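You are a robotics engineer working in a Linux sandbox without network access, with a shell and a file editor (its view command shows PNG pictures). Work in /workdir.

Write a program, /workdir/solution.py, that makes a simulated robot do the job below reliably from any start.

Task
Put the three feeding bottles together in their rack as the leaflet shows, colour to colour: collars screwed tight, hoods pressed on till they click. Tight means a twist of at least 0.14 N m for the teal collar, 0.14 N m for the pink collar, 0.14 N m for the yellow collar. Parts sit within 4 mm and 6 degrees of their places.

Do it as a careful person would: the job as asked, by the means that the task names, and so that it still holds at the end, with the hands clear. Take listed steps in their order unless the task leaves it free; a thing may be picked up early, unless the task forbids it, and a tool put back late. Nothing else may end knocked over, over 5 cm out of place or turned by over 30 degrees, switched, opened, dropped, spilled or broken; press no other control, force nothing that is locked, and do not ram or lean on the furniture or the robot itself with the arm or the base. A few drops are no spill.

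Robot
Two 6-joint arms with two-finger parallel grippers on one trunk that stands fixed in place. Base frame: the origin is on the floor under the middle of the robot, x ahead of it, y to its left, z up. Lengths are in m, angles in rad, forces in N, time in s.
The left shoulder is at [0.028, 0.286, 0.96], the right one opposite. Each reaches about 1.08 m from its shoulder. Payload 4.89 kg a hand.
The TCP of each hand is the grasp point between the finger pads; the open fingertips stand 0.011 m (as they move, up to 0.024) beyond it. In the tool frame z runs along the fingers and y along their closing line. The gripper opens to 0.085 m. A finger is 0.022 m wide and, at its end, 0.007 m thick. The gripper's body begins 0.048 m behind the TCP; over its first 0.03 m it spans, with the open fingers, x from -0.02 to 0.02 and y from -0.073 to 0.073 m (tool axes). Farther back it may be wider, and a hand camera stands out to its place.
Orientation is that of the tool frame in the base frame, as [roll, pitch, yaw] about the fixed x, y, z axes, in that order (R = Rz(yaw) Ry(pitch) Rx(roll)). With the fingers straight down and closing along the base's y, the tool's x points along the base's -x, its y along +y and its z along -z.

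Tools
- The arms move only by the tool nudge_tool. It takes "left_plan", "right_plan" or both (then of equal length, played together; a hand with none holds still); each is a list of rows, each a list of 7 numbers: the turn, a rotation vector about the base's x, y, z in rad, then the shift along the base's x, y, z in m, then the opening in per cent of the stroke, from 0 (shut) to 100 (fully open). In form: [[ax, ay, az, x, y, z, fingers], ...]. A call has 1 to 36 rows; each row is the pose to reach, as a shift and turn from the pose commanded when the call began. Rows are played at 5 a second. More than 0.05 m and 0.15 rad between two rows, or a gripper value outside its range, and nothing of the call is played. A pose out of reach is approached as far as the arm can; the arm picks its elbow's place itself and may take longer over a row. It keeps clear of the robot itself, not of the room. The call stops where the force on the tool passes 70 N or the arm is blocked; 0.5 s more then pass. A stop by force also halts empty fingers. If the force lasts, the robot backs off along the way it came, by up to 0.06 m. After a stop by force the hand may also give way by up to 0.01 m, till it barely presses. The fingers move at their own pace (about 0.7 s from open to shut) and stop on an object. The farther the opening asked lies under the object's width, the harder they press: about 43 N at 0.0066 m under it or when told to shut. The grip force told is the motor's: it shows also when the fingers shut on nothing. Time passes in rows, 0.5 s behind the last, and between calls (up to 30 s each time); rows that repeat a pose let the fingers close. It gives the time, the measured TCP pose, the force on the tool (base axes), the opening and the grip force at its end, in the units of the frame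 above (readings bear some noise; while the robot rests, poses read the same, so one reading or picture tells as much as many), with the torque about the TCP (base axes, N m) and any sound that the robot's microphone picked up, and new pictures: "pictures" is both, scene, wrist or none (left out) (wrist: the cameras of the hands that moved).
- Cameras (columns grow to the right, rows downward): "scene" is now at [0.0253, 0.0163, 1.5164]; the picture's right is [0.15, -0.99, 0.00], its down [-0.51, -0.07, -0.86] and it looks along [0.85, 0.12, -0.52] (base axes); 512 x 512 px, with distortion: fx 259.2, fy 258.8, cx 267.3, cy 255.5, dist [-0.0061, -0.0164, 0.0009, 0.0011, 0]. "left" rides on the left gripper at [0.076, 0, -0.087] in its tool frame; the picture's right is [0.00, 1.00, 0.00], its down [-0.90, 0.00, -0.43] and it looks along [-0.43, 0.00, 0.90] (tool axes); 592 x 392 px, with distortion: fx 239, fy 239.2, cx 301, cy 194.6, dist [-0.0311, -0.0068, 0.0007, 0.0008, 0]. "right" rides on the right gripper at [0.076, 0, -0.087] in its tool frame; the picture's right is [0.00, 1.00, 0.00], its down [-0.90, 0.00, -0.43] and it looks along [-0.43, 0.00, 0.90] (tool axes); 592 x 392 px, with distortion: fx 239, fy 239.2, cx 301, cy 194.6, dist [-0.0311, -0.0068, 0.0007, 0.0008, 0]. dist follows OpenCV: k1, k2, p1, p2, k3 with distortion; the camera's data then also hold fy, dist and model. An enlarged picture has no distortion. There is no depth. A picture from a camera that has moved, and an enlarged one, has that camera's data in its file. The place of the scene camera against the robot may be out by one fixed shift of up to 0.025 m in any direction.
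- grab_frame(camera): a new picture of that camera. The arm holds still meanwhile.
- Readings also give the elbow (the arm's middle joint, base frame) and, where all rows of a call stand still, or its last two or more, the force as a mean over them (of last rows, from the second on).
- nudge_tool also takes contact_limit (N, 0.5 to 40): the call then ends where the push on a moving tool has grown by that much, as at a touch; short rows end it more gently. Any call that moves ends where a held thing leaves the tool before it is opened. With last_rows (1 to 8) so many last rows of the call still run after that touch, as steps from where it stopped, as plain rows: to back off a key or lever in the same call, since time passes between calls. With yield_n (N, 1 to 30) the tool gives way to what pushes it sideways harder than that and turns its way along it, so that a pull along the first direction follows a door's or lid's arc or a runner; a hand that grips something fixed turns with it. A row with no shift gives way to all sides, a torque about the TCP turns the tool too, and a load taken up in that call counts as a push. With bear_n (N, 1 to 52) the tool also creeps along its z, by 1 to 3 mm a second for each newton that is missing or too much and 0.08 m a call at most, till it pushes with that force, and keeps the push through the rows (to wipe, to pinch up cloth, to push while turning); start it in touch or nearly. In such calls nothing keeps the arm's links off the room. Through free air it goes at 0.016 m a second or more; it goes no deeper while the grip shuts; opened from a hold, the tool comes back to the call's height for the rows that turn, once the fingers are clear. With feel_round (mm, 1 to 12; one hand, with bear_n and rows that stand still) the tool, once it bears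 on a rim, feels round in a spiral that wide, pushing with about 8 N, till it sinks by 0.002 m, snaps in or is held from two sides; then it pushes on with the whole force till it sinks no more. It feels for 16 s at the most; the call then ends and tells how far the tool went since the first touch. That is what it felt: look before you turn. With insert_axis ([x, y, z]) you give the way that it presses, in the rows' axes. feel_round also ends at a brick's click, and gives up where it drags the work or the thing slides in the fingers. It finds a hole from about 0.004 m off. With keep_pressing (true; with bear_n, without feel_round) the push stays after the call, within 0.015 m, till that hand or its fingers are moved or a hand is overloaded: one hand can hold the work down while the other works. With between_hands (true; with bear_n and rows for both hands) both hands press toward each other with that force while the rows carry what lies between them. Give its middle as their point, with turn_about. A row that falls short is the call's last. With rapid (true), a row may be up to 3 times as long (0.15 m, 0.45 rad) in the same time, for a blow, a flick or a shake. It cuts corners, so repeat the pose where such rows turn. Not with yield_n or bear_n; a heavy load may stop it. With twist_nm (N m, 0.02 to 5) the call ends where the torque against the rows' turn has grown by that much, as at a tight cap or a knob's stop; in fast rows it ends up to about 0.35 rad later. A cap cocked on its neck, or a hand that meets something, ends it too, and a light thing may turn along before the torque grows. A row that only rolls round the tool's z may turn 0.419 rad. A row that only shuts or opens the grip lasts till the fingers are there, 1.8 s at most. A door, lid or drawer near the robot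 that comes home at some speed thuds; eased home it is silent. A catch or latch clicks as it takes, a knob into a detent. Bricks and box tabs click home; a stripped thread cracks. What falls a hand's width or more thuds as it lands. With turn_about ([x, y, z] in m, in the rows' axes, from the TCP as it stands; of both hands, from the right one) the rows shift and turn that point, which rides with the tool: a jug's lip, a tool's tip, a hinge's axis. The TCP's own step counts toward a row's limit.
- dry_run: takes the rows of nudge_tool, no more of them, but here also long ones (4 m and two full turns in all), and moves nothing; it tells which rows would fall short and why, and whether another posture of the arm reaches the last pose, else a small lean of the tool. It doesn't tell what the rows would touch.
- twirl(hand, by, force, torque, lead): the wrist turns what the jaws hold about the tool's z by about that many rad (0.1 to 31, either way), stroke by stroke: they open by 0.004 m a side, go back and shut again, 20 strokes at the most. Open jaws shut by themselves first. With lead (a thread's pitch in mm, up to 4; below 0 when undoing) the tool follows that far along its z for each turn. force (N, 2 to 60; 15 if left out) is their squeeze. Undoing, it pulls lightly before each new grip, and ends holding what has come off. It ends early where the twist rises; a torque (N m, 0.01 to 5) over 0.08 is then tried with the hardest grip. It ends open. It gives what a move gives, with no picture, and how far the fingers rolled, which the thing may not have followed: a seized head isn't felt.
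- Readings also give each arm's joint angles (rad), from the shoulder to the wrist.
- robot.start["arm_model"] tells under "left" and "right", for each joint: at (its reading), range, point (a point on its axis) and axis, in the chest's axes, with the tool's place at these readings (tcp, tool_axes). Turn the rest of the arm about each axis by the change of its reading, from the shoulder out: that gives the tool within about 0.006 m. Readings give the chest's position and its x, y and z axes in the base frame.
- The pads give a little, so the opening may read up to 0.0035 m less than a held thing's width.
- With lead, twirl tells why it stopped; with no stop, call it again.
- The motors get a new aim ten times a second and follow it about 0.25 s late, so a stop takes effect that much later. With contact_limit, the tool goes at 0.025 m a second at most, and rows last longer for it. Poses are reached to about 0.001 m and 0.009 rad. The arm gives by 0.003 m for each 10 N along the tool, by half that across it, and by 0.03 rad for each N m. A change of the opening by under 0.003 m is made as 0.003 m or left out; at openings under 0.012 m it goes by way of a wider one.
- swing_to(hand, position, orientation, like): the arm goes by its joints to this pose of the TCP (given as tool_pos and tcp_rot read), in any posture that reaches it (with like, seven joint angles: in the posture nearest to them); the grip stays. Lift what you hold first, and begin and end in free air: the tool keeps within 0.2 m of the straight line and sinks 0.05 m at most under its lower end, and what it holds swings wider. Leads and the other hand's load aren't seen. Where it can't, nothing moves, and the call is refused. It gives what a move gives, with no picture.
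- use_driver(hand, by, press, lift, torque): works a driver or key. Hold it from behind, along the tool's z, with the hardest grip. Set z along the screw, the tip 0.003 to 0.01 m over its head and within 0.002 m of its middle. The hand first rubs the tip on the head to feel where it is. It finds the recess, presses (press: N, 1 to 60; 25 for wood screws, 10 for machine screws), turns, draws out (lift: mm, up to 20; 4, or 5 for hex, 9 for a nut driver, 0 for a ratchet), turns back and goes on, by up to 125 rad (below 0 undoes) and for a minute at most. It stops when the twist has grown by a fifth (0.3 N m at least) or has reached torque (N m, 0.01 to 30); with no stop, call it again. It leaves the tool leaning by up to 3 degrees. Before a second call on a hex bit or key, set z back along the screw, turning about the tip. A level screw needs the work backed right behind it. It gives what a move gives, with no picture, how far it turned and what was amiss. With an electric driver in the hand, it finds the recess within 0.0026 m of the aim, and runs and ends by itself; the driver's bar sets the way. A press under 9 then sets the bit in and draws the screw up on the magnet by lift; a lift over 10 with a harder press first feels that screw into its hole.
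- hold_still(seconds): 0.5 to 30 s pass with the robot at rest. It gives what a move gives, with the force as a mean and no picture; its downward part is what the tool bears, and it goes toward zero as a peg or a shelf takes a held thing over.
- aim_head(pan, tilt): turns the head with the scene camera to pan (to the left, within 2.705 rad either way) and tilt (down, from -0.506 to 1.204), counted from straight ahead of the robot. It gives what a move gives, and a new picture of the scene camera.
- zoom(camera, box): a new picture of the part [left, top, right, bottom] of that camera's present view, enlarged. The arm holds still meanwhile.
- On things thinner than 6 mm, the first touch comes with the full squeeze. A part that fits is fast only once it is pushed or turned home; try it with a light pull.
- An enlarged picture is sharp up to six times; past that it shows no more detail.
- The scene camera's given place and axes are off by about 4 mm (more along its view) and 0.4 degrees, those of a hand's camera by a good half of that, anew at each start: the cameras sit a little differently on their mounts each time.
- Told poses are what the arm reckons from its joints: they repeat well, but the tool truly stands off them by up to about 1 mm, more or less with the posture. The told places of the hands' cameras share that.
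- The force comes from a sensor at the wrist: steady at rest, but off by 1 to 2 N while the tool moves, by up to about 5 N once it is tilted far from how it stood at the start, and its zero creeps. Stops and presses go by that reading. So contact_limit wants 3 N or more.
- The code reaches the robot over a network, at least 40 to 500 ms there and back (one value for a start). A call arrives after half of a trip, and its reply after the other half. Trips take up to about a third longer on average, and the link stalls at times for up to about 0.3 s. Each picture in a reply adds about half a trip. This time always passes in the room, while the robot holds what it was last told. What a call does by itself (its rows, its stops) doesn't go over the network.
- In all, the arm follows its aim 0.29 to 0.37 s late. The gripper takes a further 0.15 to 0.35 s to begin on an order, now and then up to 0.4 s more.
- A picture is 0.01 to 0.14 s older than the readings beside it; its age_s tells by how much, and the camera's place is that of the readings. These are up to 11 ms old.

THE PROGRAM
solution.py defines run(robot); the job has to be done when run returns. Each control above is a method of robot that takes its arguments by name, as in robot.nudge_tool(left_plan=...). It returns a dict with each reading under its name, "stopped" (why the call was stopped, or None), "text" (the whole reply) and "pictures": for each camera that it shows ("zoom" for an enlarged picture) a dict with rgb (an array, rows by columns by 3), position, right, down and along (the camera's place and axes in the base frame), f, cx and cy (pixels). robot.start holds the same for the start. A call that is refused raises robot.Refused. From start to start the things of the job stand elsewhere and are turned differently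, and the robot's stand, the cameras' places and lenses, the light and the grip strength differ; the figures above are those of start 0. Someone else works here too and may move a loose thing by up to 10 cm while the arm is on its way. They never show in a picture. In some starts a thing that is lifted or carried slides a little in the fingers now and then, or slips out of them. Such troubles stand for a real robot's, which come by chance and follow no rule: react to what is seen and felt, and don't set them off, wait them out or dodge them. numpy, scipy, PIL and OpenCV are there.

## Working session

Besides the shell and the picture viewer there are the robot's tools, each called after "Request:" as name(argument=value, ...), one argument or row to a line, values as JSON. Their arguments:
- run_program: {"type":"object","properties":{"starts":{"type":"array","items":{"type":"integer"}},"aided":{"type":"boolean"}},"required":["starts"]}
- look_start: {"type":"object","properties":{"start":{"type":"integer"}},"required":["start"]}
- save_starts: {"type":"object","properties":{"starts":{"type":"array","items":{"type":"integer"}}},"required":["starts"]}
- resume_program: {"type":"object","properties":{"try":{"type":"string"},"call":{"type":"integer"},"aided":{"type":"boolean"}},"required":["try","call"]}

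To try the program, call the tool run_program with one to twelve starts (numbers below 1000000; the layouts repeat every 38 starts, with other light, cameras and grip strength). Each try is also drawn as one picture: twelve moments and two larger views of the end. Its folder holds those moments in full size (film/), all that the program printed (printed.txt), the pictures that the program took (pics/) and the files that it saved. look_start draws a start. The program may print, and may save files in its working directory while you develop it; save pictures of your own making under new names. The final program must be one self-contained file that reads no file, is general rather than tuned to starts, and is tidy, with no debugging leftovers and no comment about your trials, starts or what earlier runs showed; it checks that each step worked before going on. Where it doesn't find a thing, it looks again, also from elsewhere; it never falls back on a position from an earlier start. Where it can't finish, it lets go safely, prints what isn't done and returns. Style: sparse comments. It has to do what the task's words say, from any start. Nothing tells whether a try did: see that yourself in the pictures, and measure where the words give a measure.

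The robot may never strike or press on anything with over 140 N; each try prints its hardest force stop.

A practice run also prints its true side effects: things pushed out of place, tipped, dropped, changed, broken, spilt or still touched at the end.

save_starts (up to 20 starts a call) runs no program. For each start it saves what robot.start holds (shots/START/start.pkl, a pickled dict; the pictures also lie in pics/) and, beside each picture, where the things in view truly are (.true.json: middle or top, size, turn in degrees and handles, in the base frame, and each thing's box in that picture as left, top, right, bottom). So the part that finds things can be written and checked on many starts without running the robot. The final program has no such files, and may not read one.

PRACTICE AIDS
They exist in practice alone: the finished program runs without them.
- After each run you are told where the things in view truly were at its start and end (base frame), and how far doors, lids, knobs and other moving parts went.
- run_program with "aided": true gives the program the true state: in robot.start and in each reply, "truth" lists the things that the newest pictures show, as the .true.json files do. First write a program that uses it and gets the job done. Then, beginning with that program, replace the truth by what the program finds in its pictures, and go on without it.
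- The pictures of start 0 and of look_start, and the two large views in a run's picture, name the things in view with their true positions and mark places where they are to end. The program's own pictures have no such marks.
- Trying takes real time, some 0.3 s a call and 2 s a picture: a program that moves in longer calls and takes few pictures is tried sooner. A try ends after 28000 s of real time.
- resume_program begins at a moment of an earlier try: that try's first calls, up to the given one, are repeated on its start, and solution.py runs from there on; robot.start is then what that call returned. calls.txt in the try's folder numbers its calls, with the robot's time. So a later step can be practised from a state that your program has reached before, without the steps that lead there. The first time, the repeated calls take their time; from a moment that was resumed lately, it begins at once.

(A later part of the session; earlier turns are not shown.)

```bash
cd /workdir && sed -n 1120,1662p solution.py
```

```text
        return wides

    def find_fallen(self, kind, wides):
        """Search the table and the rack's top for parts of a kind that rest in any way."""
        ground = (self.room > 0.006) | (self.off_trays(FIELD) < 0.01) | (self.off_rack(FIELD) < 0.01)
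        region, rests, spots, tried = ndimage.maximum_filter(ground, 25), SHAPES[kind].rests, [], []
        for wide in wides:
            for part in self.standing():
                wide.hide(part.hull())
            spots += likely_spots(wide, kind, 0.3, rests, self.missing(kind), region)
        for spot, _ in sorted(spots, key=lambda option: -option[1]):
            if not self.missing(kind) or len(tried) == 8:
                return
            if self.taken(spot, kind, 0.025) or any(apart(spot, other) < 0.025 for other in tried):
                continue
            tried.append(spot)
            arm = min(self.arms, key=lambda arm: apart(arm.root, spot))
            if self.look_pose(arm, spot + 0.025 * UP, slant=0.3):
                self.look_at(arm, spot + 0.025 * UP, 0.3)
                floors = [self.floor(spot)] + [spot + RACK.height * UP] * bool(self.off_rack(spot) < 0.02)
                seen = [self.inspect(arm, Part(kind, None, floor), 0.03 + SHAPES[kind].height / 12,
                                     tilts=(0.35, *rests[1:])) for floor in floors]
                self.enter(max(filter(None, seen), key=lambda seen: seen.fit.score, default=None))

    def seat(self, colour, kind):
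        """A part as it would sit in its place."""
        under = self.stacks[colour][:KINDS.index(kind)]
        middle = under[-1].foot if under else self.hole(colour)
        return Part(kind, colour, vec(middle[0], middle[1], TABLE + HANDLING[kind].seat))

    def is_seated(self, colour, kind):
        seat = self.seat(colour, kind)
        # From above, too little shows of a bottle's band to tell its colour.
        seen = self.inspect(self.left, seat, 0.005, self.stacks[colour], near=kind == "bottle", depth=0.006)
        if not seen or apart(seen.part.foot, seat.foot) > 0.004 or seen.part.foot[2] > seat.foot[2] + 0.003:
            return False
        if kind != "collar" or (colour, kind) in self.fastened:
            return seen.fit.score > SEATED_FIT
        over_teat = tinted(seen.view.tints(seen.part.foot + ring(0.006, seat.shape.height)[0]), "amber").mean() > 0.5
        return over_teat and seen.part.colour == colour and seen.fit.score > SQUARE_COLLAR_FIT

    def take_stock(self, colour):
        """See what stands in one of the rack's holes; a part that sits askew on it counts as loose."""
        stack = self.stacks[colour]
        self.look_at(self.left, self.hole(colour) + 0.11 * UP, 0.3)
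        for index, kind in reversed(list(enumerate(KINDS))):
            if self.is_seated(colour, kind):
                for lower in KINDS[len(stack):index + 1]:
                    stack.append(self.seat(colour, lower))
                return
            known = len(stack) >= index
            del stack[index:]
            if known and self.missing(kind) and self.enter(self.inspect(
                    self.left, self.seat(colour, kind), 0.015, stack, depth=0.012, tilts=(0.2, 0.4, 0.6))):
                return

    def look_around(self):
        """Account for every part."""
        wides = self.survey()
        if any(self.stacks.values()) or self.missing("bottle"):
            for colour in COLOURS:
                self.take_stock(colour)
        for kind in KINDS:
            if self.missing(kind):
                self.find_fallen(kind, wides)


# ---------------------------------------------------------------- moving parts

PLAY = 0.013
SWINGS = np.radians(np.arange(-105, 106, 15))
PITCH_RANGE = (-1.05, 0.7)


@dataclass
class Plan:
    cost: float
    at: np.ndarray
    axes: np.ndarray
    gap: float = 0.0


def upright_pitch(axis):
    """The hand's pitch that makes this direction of the tool frame point up."""
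    return math.atan2(-axis[0], -axis[2])


def best_rest(kind, pitch):
    """For a load that is upright at a pitch of the hand: the least tilt it can be left at, and the pitch for that."""
    for rest in SHAPES[kind].rests:
        wanted = pitch - math.copysign(rest, pitch)
        possible = float(np.clip(wanted, *PITCH_RANGE))
        if abs(wanted - possible) <= (0.2 if rest else HANDLING[kind].rights):
            return rest, possible
    return np.pi, float(np.clip(pitch, *PITCH_RANGE))


class Handler(Scene):
    def best_plan(self, arm, plans, opening, skip):
        """The cheapest of some plans that is in reach, counting how near it comes to the neighbours."""
        points = hand_points(opening)
        for plan in plans:
            plan.gap = self.clearance(plan.at + points @ plan.axes.T, skip)
            plan.cost += np.interp(plan.gap, (-0.02, 0.001, 0.003, 0.008, 0.02), (20, 3, 0.8, 0.1, 0))
        for plan in sorted(plans, key=lambda plan: plan.cost):
            joints = arm.wrist(plan.at, plan.axes)
            if joints is not None and arm.reaches(plan.at + UP * self.headroom(arm, plan.at, plan.axes), plan.axes):
                if self.clearance(joints - 0.08 * UP) > 0.06:
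                    return plan
        return None

    def grips_along(self, arm, part, most_tilt):
        grip, plans = HANDLING[part.kind].along, []
        leaning = turned(part.tilt * unit(np.cross(UP, part.axes[:, 2])))
        for swing, tilt, (rank, tips) in itertools.product(SWINGS, np.arange(0, most_tilt + 0.01, 0.1),
                                                           enumerate(grip.levels)):
            if not tilt or abs(swing) < 1.1:
                axes = leaning @ tool_axes(arm.outward(part.foot) + swing, tilt)
                at = part.foot + part.axes[:, 2] * (tips + 0.011 * math.sin(tilt)) - axes[:, 2] * fingertip(grip.width)
                plans.append(Plan(0.12 * abs(swing) + 1.5 * tilt + 0.3 * rank, at, axes))
        return plans

    def grips_across(self, arm, part):
        """Grips on a fallen part; the cheap ones let the wrist turn it upright, or toward that."""
        grip, axis, plans = HANDLING[part.kind].across, part.axes[:, 2], []
        outward, points = arm.outward(part.middle), hand_points(grip.width + PLAY)
        swings = SWINGS if part.tilt > 2.95 else [wrapped(bearing_of(way * axis) - outward) for way in (1, -1)]
        for swing, pitch, roll, level, depth in itertools.product(swings, np.linspace(*PITCH_RANGE, 15),
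                                                                  (0, -0.3, 0.3), grip.levels, (0.01, 0.005)):
            if abs(swing) > 2.5 or (roll and part.tilt > 2.95):
                continue
            axes = turned(roll * axis) @ tool_axes(outward + swing, pitch)
            at = part.foot + level * axis - axes[:, 2] * (fingertip(grip.width) - depth)
            upright = upright_pitch(axis @ axes)
            rest, release = best_rest(part.kind, upright)
            spare = abs(abs(upright - release) - rest)
            low = at + points @ axes.T
            low = low[low[:, 2] < TABLE + 0.09]
            unknown = (self.room[cells_of(low)] == 0) & (self.off_trays(low) > 0.02) & (self.off_rack(low) > 0.02)
            plans.append(Plan(1.5 * rest + 0.5 * spare + 0.12 * abs(swing) + abs(roll) + 40 * (0.01 - depth)
                              + 0.4 * ((pitch + 0.15) ** 2 + (release + 0.15) ** 2)
                              + 0.01 * (unknown & (part.gap(low) > 0.02)).sum(), at, axes))
        return plans

    def plan_grip(self, arm, part, most_tilt=0.8):
        """The best pose of the hand on a part, or None; and the grip that goes with it."""
        along = part.tilt < UPRIGHT_ENOUGH
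        grip = HANDLING[part.kind].along if along else HANDLING[part.kind].across
        plans = self.grips_along(arm, part, most_tilt) if along else self.grips_across(arm, part)
        # The way up is planned as if the part were held already.
        arm.load = part.moved(-plans[0].at @ plans[0].axes, plans[0].axes.T)
        plan = self.best_plan(arm, plans, grip.width + PLAY, [part])
        arm.load = None
        return plan, grip

    def plan_release(self, arm, spot, skip=(), pitch=None):
        """A pose of the hand that sets its load on a spot: upright, or as it comes with a given pitch of the hand."""
        up, plans = arm.load.axes[:, 2], []
        side = unit(vec(0, 1, 0) - up[1] * up)
        facing = np.array([np.cross(side, up), side, up]) if pitch is None else tool_axes(0, pitch)
        for swing in SWINGS:
            axes = turned((arm.outward(spot) + swing) * UP) @ facing
            at = spot - arm.load.moved(np.zeros(3), axes).spot
            lowest = (at + hand_points(arm.grip.width) @ axes.T)[:, 2].min()
            plans.append(Plan(0.12 * abs(swing), at + UP * max(0, self.floor(spot)[2] + 0.002 - lowest), axes))
        return self.best_plan(arm, plans, arm.grip.width + PLAY, skip)

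    def confirm(self, arm, part, near=False):
        """Make sure that a loose part is still there, and how; gives how far its place had to be corrected."""
        if near:
            seen = self.inspect(arm, part, 0.005, [part], near)
        else:
            seen = self.inspect(arm, part, 0.015, [part], tilts=(0.35, *part.shape.rests[1:]))
        if not seen or not (near or seen.part.colour == part.colour):
            raise Trouble(f"the {part.kind} is no longer where it was")
        before, now = part.middle, self.settled(seen.part)
        part.foot, part.axes = now.foot, now.axes
        return part.middle - before

    def pick(self, arm, part):
        self.look_at(arm, part.middle, 0.4 if part.kind == "bottle" else 0.2)
        self.confirm(arm, part)
        plan, grip = self.plan_grip(arm, part)
        if plan is None:
            raise Trouble(f"the {part.kind} is out of reach")
        if part.tilt < UPRIGHT_ENOUGH:
            hover = part.axes[:, 2] * (part.shape.height + 0.012 - grip.levels[0])
        else:
            hover = UP * (part.top + 0.012 - (plan.at + plan.axes[:, 2] * fingertip(grip.width))[2])
        self.travel(arm, plan.at + hover, plan.axes, grip.width + PLAY)
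        if arm.feel(plan.at + self.confirm(arm, part, near=True)) > 0.003:
            raise Trouble(f"something is in the way of gripping the {part.kind}")
        self.confirm(arm, part, near=True)
        arm.jaws(grip.shut)
        if part.kind not in SOFT and abs(arm.width - grip.width + 0.001) > 0.003:
            arm.jaws(grip.width + PLAY)
            raise Trouble(f"the fingers missed the {part.kind}")
        at, axes = arm.pose
        arm.grip, arm.load = grip, Part(part.kind, part.colour, (part.foot - at) @ axes * vec(1, 0, 1),
                                        tool_axes(0, upright_pitch(part.axes[:, 2] @ axes)).T)
        self.loose.remove(part)
        arm.glide(at + 0.03 * UP, step=0.006, rest=0)
        self.rise(arm)

    def lower(self, arm, spot, skip=(), pitch=None):
        """Bring the load down on a spot by feel and let it go there; gives it, or None if it sticks on the way."""
        def planned():
            plan = self.plan_release(arm, spot, skip, pitch)
            if plan is None:
                raise Trouble(f"no way to set the {arm.load.kind} down")
            return plan.at, plan.axes

        handling = HANDLING[arm.load.kind]
        at, axes = planned()
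        self.travel(arm, at + handling.entry * UP, axes)
        if arm.check_load() > 0.001:
            at, axes = planned()
        arm.glide((at + handling.entry * UP, axes), step=0.01)
        arm.feel(at - 0.001 * UP)
        short = arm.pose[0][2] - at[2]
        if short > handling.short:
            arm.glide(at + handling.entry * UP, step=0.01)
            return None
        part, arm.load = arm.load.moved(*arm.pose), None
        arm.jaws(arm.grip.width + PLAY)
        return part

    def free_spots(self, arms, size):
        """Bare places that these arms reach with ease, the best first; on a tray nothing can roll away."""
        on_tray = -self.off_trays(FIELD) - 0.006
        room = np.min([np.maximum(self.room, on_tray), self.off_rack(FIELD)]
                      + [part.gap(FIELD) for part in self.standing()], 0)
        way = np.array([np.linalg.norm((FIELD - arm.root)[..., :2], axis=-1) for arm in arms])
        merit = (np.minimum(room, 0.075) + 0.02 * (on_tray > 0) - 0.02 * way.max(0)
                 - 0.5 * np.maximum(np.abs(way - 0.7).max(0) - 0.12, 0))
        return [self.floor(FIELD[cell]) for cell in peaks(np.where(room > size + 0.008, merit, -1), 21, -1)[:8]]

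    def put_aside(self, arm, arms):
        """Set the load down where these arms reach it, as near to upright as the wrist can turn it."""
        arm.check_load()
        kind, shape = arm.load.kind, arm.load.shape
        upright = upright_pitch(arm.load.axes[:, 2])
        rest, pitch = best_rest(kind, upright)
        pitch = None if pitch == upright else pitch
        spots = self.free_spots(arms, max(shape.radius, shape.height / 2 * bool(rest)))
        plans = [(self.plan_release(arm, spot, (), pitch), spot) for spot in spots]
        spots = [(plan.cost + 0.3 * rank, spot) for rank, (plan, spot) in enumerate(plans) if plan]
        for _, spot in sorted(spots, key=lambda option: option[0])[:3]:
            part = self.lower(arm, spot, (), pitch)
            if part:
                self.loose.append(part if rest else Part(kind, part.colour, spot))
                self.rise(arm)
                return self.loose[-1]
        raise Trouble(f"no free place for the {kind}")

    def hand_for(self, part):
        if part.tilt < UPRIGHT_ENOUGH:
            plan, _ = self.plan_grip(self.left, part, 0.3)
            awkward = plan is None or plan.gap < 0.002
            return self.right if awkward and self.plan_grip(self.right, part)[0] else self.left
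        plans = [self.plan_grip(arm, part)[0] for arm in self.arms]
        costs = [plan.cost if plan else np.inf for plan in plans]
        return self.right if costs[1] + 0.5 < costs[0] else self.left

    def choose(self, kind, colour):
        parts = [part for part in self.loose if part.kind == kind and (kind not in CODED or part.colour == colour)]
        if not parts:
            raise Trouble(f"no {kind} is in sight")
        # What lies on the rack comes first, as it may be in the way.
        return min(parts, key=lambda part: apart(part.foot, self.left.root) - (self.off_rack(part.middle) < 0))

    def fetch(self, part):
        """Get a part upright into the left hand."""
        arm = self.hand_for(part)
        for _ in range(5):
            self.pick(arm, part)
            if arm is self.left and arm.grip is HANDLING[part.kind].along:
                return
            part = self.put_aside(arm, {arm, self.left})
            arm = self.hand_for(part) if part.tilt else self.left
        raise Trouble(f"the {part.kind} won't stand up")

    def let_go(self, arm):
        """Set down whatever the hand holds, where it is if need be, and take the hand away."""
        if arm.load:
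            try:
                self.put_aside(arm, [arm])
            except Trouble:
                if arm.load:
                    at, axes = arm.pose
                    arm.feel(at - UP * (arm.load.moved(at, axes).spot[2] - TABLE))
                    arm.load = None
                    arm.jaws(arm.grip.width + PLAY)
        self.park(arm)


# ---------------------------------------------------------------- the job

ON_LEDGE, TIGHT_SEAT, LEAD = 0.0365, 0.090, 0.0035 / math.tau
TIGHT_TWIST = 0.2
ATTEMPTS = 8


class Job(Handler):
    def __init__(self, robot):
        super().__init__(robot)
        self.rack_shift, self.checked = np.zeros(3), False

    def confirm_rack(self, view):
        fit = fit_rack(view, self.rack.foot, bearing_of(self.rack.axes[:, 0]), 0.006, 1)
        if not fit:
            raise Trouble("the rack is no longer where it was")
        self.set_rack(fit)

    def sight_top(self, colour):
        """Look anew at what the next part goes onto: a hole of the rack, or the top of a stack."""
        arm, stack = self.left, self.stacks[colour]
        if not stack:
            hole = self.hole(colour) + RACK.height * UP
            self.look_at(arm, hole)
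            self.confirm_rack(self.close_up(arm, hole + ring(0.045, 0)[0]))
            return
        top = stack[-1]
        self.look_at(arm, top.middle)
        seen = self.inspect(arm, top, 0.008, stack, near=True)
        if not seen:
            raise Trouble(f"the {colour} bottle is no longer as it was")
        top.foot[:2] = seen.part.foot[:2]

    def add(self, colour, kind):
        arm, stack = self.left, self.stacks[colour]
        self.fetch(self.choose(kind, colour))
        arm.sounds = ""
        for _ in range(2):
            self.sight_top(colour)
            arm.check_load()
            seat = self.seat(colour, kind)
            if self.lower(arm, seat.foot, stack):
                break
        else:
            raise Trouble(f"the {kind} won't go on")
        stack.append(seat)
        self.fastened.discard((colour, kind))
        self.rise(arm)
        if not self.is_seated(colour, kind):
            stack.pop()
            raise Trouble(f"the {kind} isn't seen in its place")

    def grip_ledge(self, collar, bearing):
        """Shut the fingers on the collar's narrow top, with their tips on the ledge below it."""
        arm = self.left
        for _ in range(3):
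            arm.glide((collar.foot + ON_LEDGE * UP, tool_axes(bearing)), turn=0.3, step=0.004)
            arm.jaws(0.04)
            width = arm.width
            if 0.045 < width < 0.052:
                if arm.read("ft_force")[2] > 3:
                    collar.foot[2] = arm.pose[0][2] - ON_LEDGE
                return
            arm.jaws(0.062)
            collar.foot[2] += 0.003 if width > 0.05 else -0.003
        raise Trouble("the fingers missed the collar's ledge")

    def stroke(self, collar, angle, push, turn, limit):
        """Press a collar down, which holds its bottle fast in the rack, and turn it.

        Gives the twist that is left at the end, and whether the limit ended the turn.
        """
        arm = self.left
        try:
            self.grip_ledge(collar, angle / 2)
            (at, axes), rest = arm.pose, arm.read("ft_torque")[2]
            stopped = arm.move(*[at] * 5, (at, turned(-angle * UP) @ axes), turn=turn, rest=0,
                               bear_n=push, twist_nm=limit)["stopped"]
            twist = arm.read("ft_torque")[2] - rest
            gone = -rotvec_of(arm.pose[1] @ axes.T)[2]
        finally:
            arm.jaws(0.062)
        collar.foot[2] = max(TABLE + TIGHT_SEAT, collar.foot[2] - gone * LEAD)
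        return twist, "torque" in (stopped or "")

    def screw(self, colour):
        arm, stack = self.left, self.stacks[colour]
        collar = stack[-1]
        self.sight_top(colour)
        self.travel(arm, collar.foot + UP * 0.06, tool_axes(1.1), 0.062)
        for _ in range(8):
            twist, limited = self.stroke(collar, 2.2, 15, 0.2, 0.3)
            if (limited or twist > 0.1) and collar.foot[2] < TABLE + TIGHT_SEAT + 0.002:
                break
        # The push sets the twist at which the bottle begins to turn along.
        for push in (30, 30, 30, 40, 40, 50):
            twist, _ = self.stroke(collar, 0.5, push, 0.06, 0.8)
            if twist > TIGHT_TWIST:
                break
        else:
            raise Trouble("the collar won't come tight")
        self.rise(arm)
        seen = self.inspect(arm, collar, 0.004, stack, near=True, depth=0.006)
        if not seen or seen.part.foot[2] > TABLE + TIGHT_SEAT + 0.003:
            raise Trouble("the collar is fast but not down")
        collar.foot = np.r_[seen.part.foot[:2], TABLE + TIGHT_SEAT]
        self.fastened.add((colour, "collar"))
        print(f"The {colour} collar is tight at {twist:.2f} N m.")

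    def press(self, colour):
        def clicked():
            return "snap" in arm.sounds or "click" in arm.sounds

        arm, hood = self.left, self.stacks[colour][-1]
        top = hood.foot + UP * (hood.shape.height + fingertip(0))
        self.travel(arm, top + 0.012 * UP, tool_axes(arm.outward(top)), 0)
        if not 0.002 < arm.feel(top - 0.006 * UP, 3) < 0.012:
            raise Trouble("the hood isn't felt where it belongs")
        for push in (15, 25, 35, 45, 52):
            if not clicked():
                arm.move(rest=8, bear_n=push, keep_pressing=True)
        if not clicked():
            raise Trouble("the hood didn't click")
        self.fastened.add((colour, "hood"))
        print(f"The {colour} bottle's hood has clicked.")
        arm.sounds = ""
        arm.glide(top + 0.03 * UP, step=0.01)

    def holes_in_reach(self, shift):
        return all(self.left.reaches(self.hole(c) + shift + 0.2 * UP, tool_axes(0), 0.012) for c in COLOURS)

    def follow_rack(self, shift):
        """Find the rack after sliding it, and keep count of how far the hand has slid it."""
        before = self.rack.foot
        self.set_rack(replace(self.rack, foot=before + shift))
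        self.rack_shift += shift
        self.look_at(self.left, self.rack.foot + 0.1 * UP, 0.3)
        if not self.find_rack(self.left, self.left.picture()):
            raise Trouble("the rack is not in sight")
        self.rack_shift += shift * (np.clip((self.rack.foot - before) @ shift / (shift @ shift), 0, 1.3) - 1)

    def draw_rack_in(self):
        """Slide the empty rack along the table until the hand can work upright over each hole."""
        arm, rack = self.left, self.rack
        border, options = rack.foot + RACK.contour(None, 0.004)[0] @ rack.axes.T, []
        for axis, sign in itertools.product((0, 1), (-1, 1)):
            way = sign * rack.axes[:, axis]
            far = next((d for d in np.arange(0.01, 0.16, 0.005) if self.holes_in_reach(d * way)), None)
            if far:
                fresh = border[self.off_rack(border + far * way) > 0.02] + far * way
                options.append(((self.room[cells_of(fresh)] == 0).any() + far + 0.03 * axis, far, way, axis))
        if not options:
            raise Trouble("the rack is out of reach")
        _, far, way, axis = min(options, key=lambda option: option[0])
        hole = rack.foot + (0.085 * way if axis == 0 else 0) + 0.013 * UP
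        bearing = arm.outward(hole) + wrapped(4 * (bearing_of(way) - arm.outward(hole))) / 4
        axes = tool_axes(bearing, 0 if arm.reaches(hole + 0.15 * UP, tool_axes(bearing)) else 0.25)
        at = hole - axes[:, 2] * fingertip(0)
        self.travel(arm, at + 0.025 * UP, axes, 0)
        self.confirm_rack(arm.picture())
        if arm.feel(at) > 0.004:
            raise Trouble("the fingers missed the rack's hole")
        arm.move(at + (far + 0.018) * way, step=0.005, contact_limit=20)
        arm.glide(arm.pose[0] - 0.012 * way)
        self.follow_rack(far * way)

    def push_rack_back(self):
        arm, rack = self.left, self.rack
        local = self.rack_shift @ rack.axes
        axis = int(np.abs(local).argmax())
        way, far = -np.sign(local[axis]) * rack.axes[:, axis], abs(local[axis])
        axes = tool_axes(bearing_of(way), 0.45)
        wall = rack.foot - way * (RACK.half[axis] + 0.011) + 0.013 * UP - axes[:, 2] * fingertip(0.03)
        self.travel(arm, wall - 0.02 * way, axes, 0.03)
        arm.move(wall + far * way, step=0.005, contact_limit=20)
        arm.glide(arm.pose[0] - 0.03 * way)
        self.follow_rack(far * way)

    def fit_on(self, colour, kind):
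        self.checked = False
        if len(self.stacks[colour]) == KINDS.index(kind):
            self.add(colour, kind)
        if kind == "collar":
            self.screw(colour)
        if kind == "hood":
            self.press(colour)

    def check_all(self):
        for colour in COLOURS:
            self.take_stock(colour)
        self.checked = True

    def start_afresh(self):
        for arm in self.arms:
            if arm.load:
                self.put_aside(arm, [arm])
        self.look_around()

    def is_done(self, colour, kind):
        in_place = len(self.stacks[colour]) > KINDS.index(kind)
        return in_place and (kind not in ("collar", "hood") or (colour, kind) in self.fastened)

    def steps_left(self):
        """What remains to be done, in the leaflet's order: each step's name, action and whether it can be begun."""
        steps = []
        if self.rack and not any(self.stacks.values()) and not self.holes_in_reach(np.zeros(3)):
            steps.append(("drawing the rack in", self.draw_rack_in, True))
        for (index, kind), colour in itertools.product(enumerate(KINDS), COLOURS):
            if not self.is_done(colour, kind):
                steps.append((f"the {colour} set's {kind}", partial(self.fit_on, colour, kind),
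                              not index or self.is_done(colour, KINDS[index - 1])))
        if not self.checked:
            steps.append(("the last check", self.check_all, True))
        if np.linalg.norm(self.rack_shift) > 0.02:
            steps.append(("pushing the rack back", self.push_rack_back, True))
        return steps

    def work(self):
        """Take step after step; after any trouble, empty the hands and look at everything again."""
        tries, sure = Counter(), False
        while True:
            steps = self.steps_left() if sure else [("looking around", self.start_afresh, True)]
            name, action = next(((name, action) for name, action, ready in steps if ready and tries[name] < ATTEMPTS),
                                (None, None))
            if not action:
                return
            tries[name] += 1
            try:
                action()
                tries["looking around"], sure = 0, True
            except (Trouble, ValueError) as trouble:
                print(f"Trouble with {name}: {trouble}")
                sure = False


def run(robot):
    job = Job(robot)
    try:
        job.work()
    finally:
        for arm in job.arms:
            try:
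                job.let_go(arm)
            except Trouble as trouble:
                print(f"Trouble with clearing the {arm.side} hand: {trouble}")
    left = [name for name, _, _ in job.steps_left()]
    print("Not done: " + ", ".join(left) if left else "The three bottles are put together.")
```

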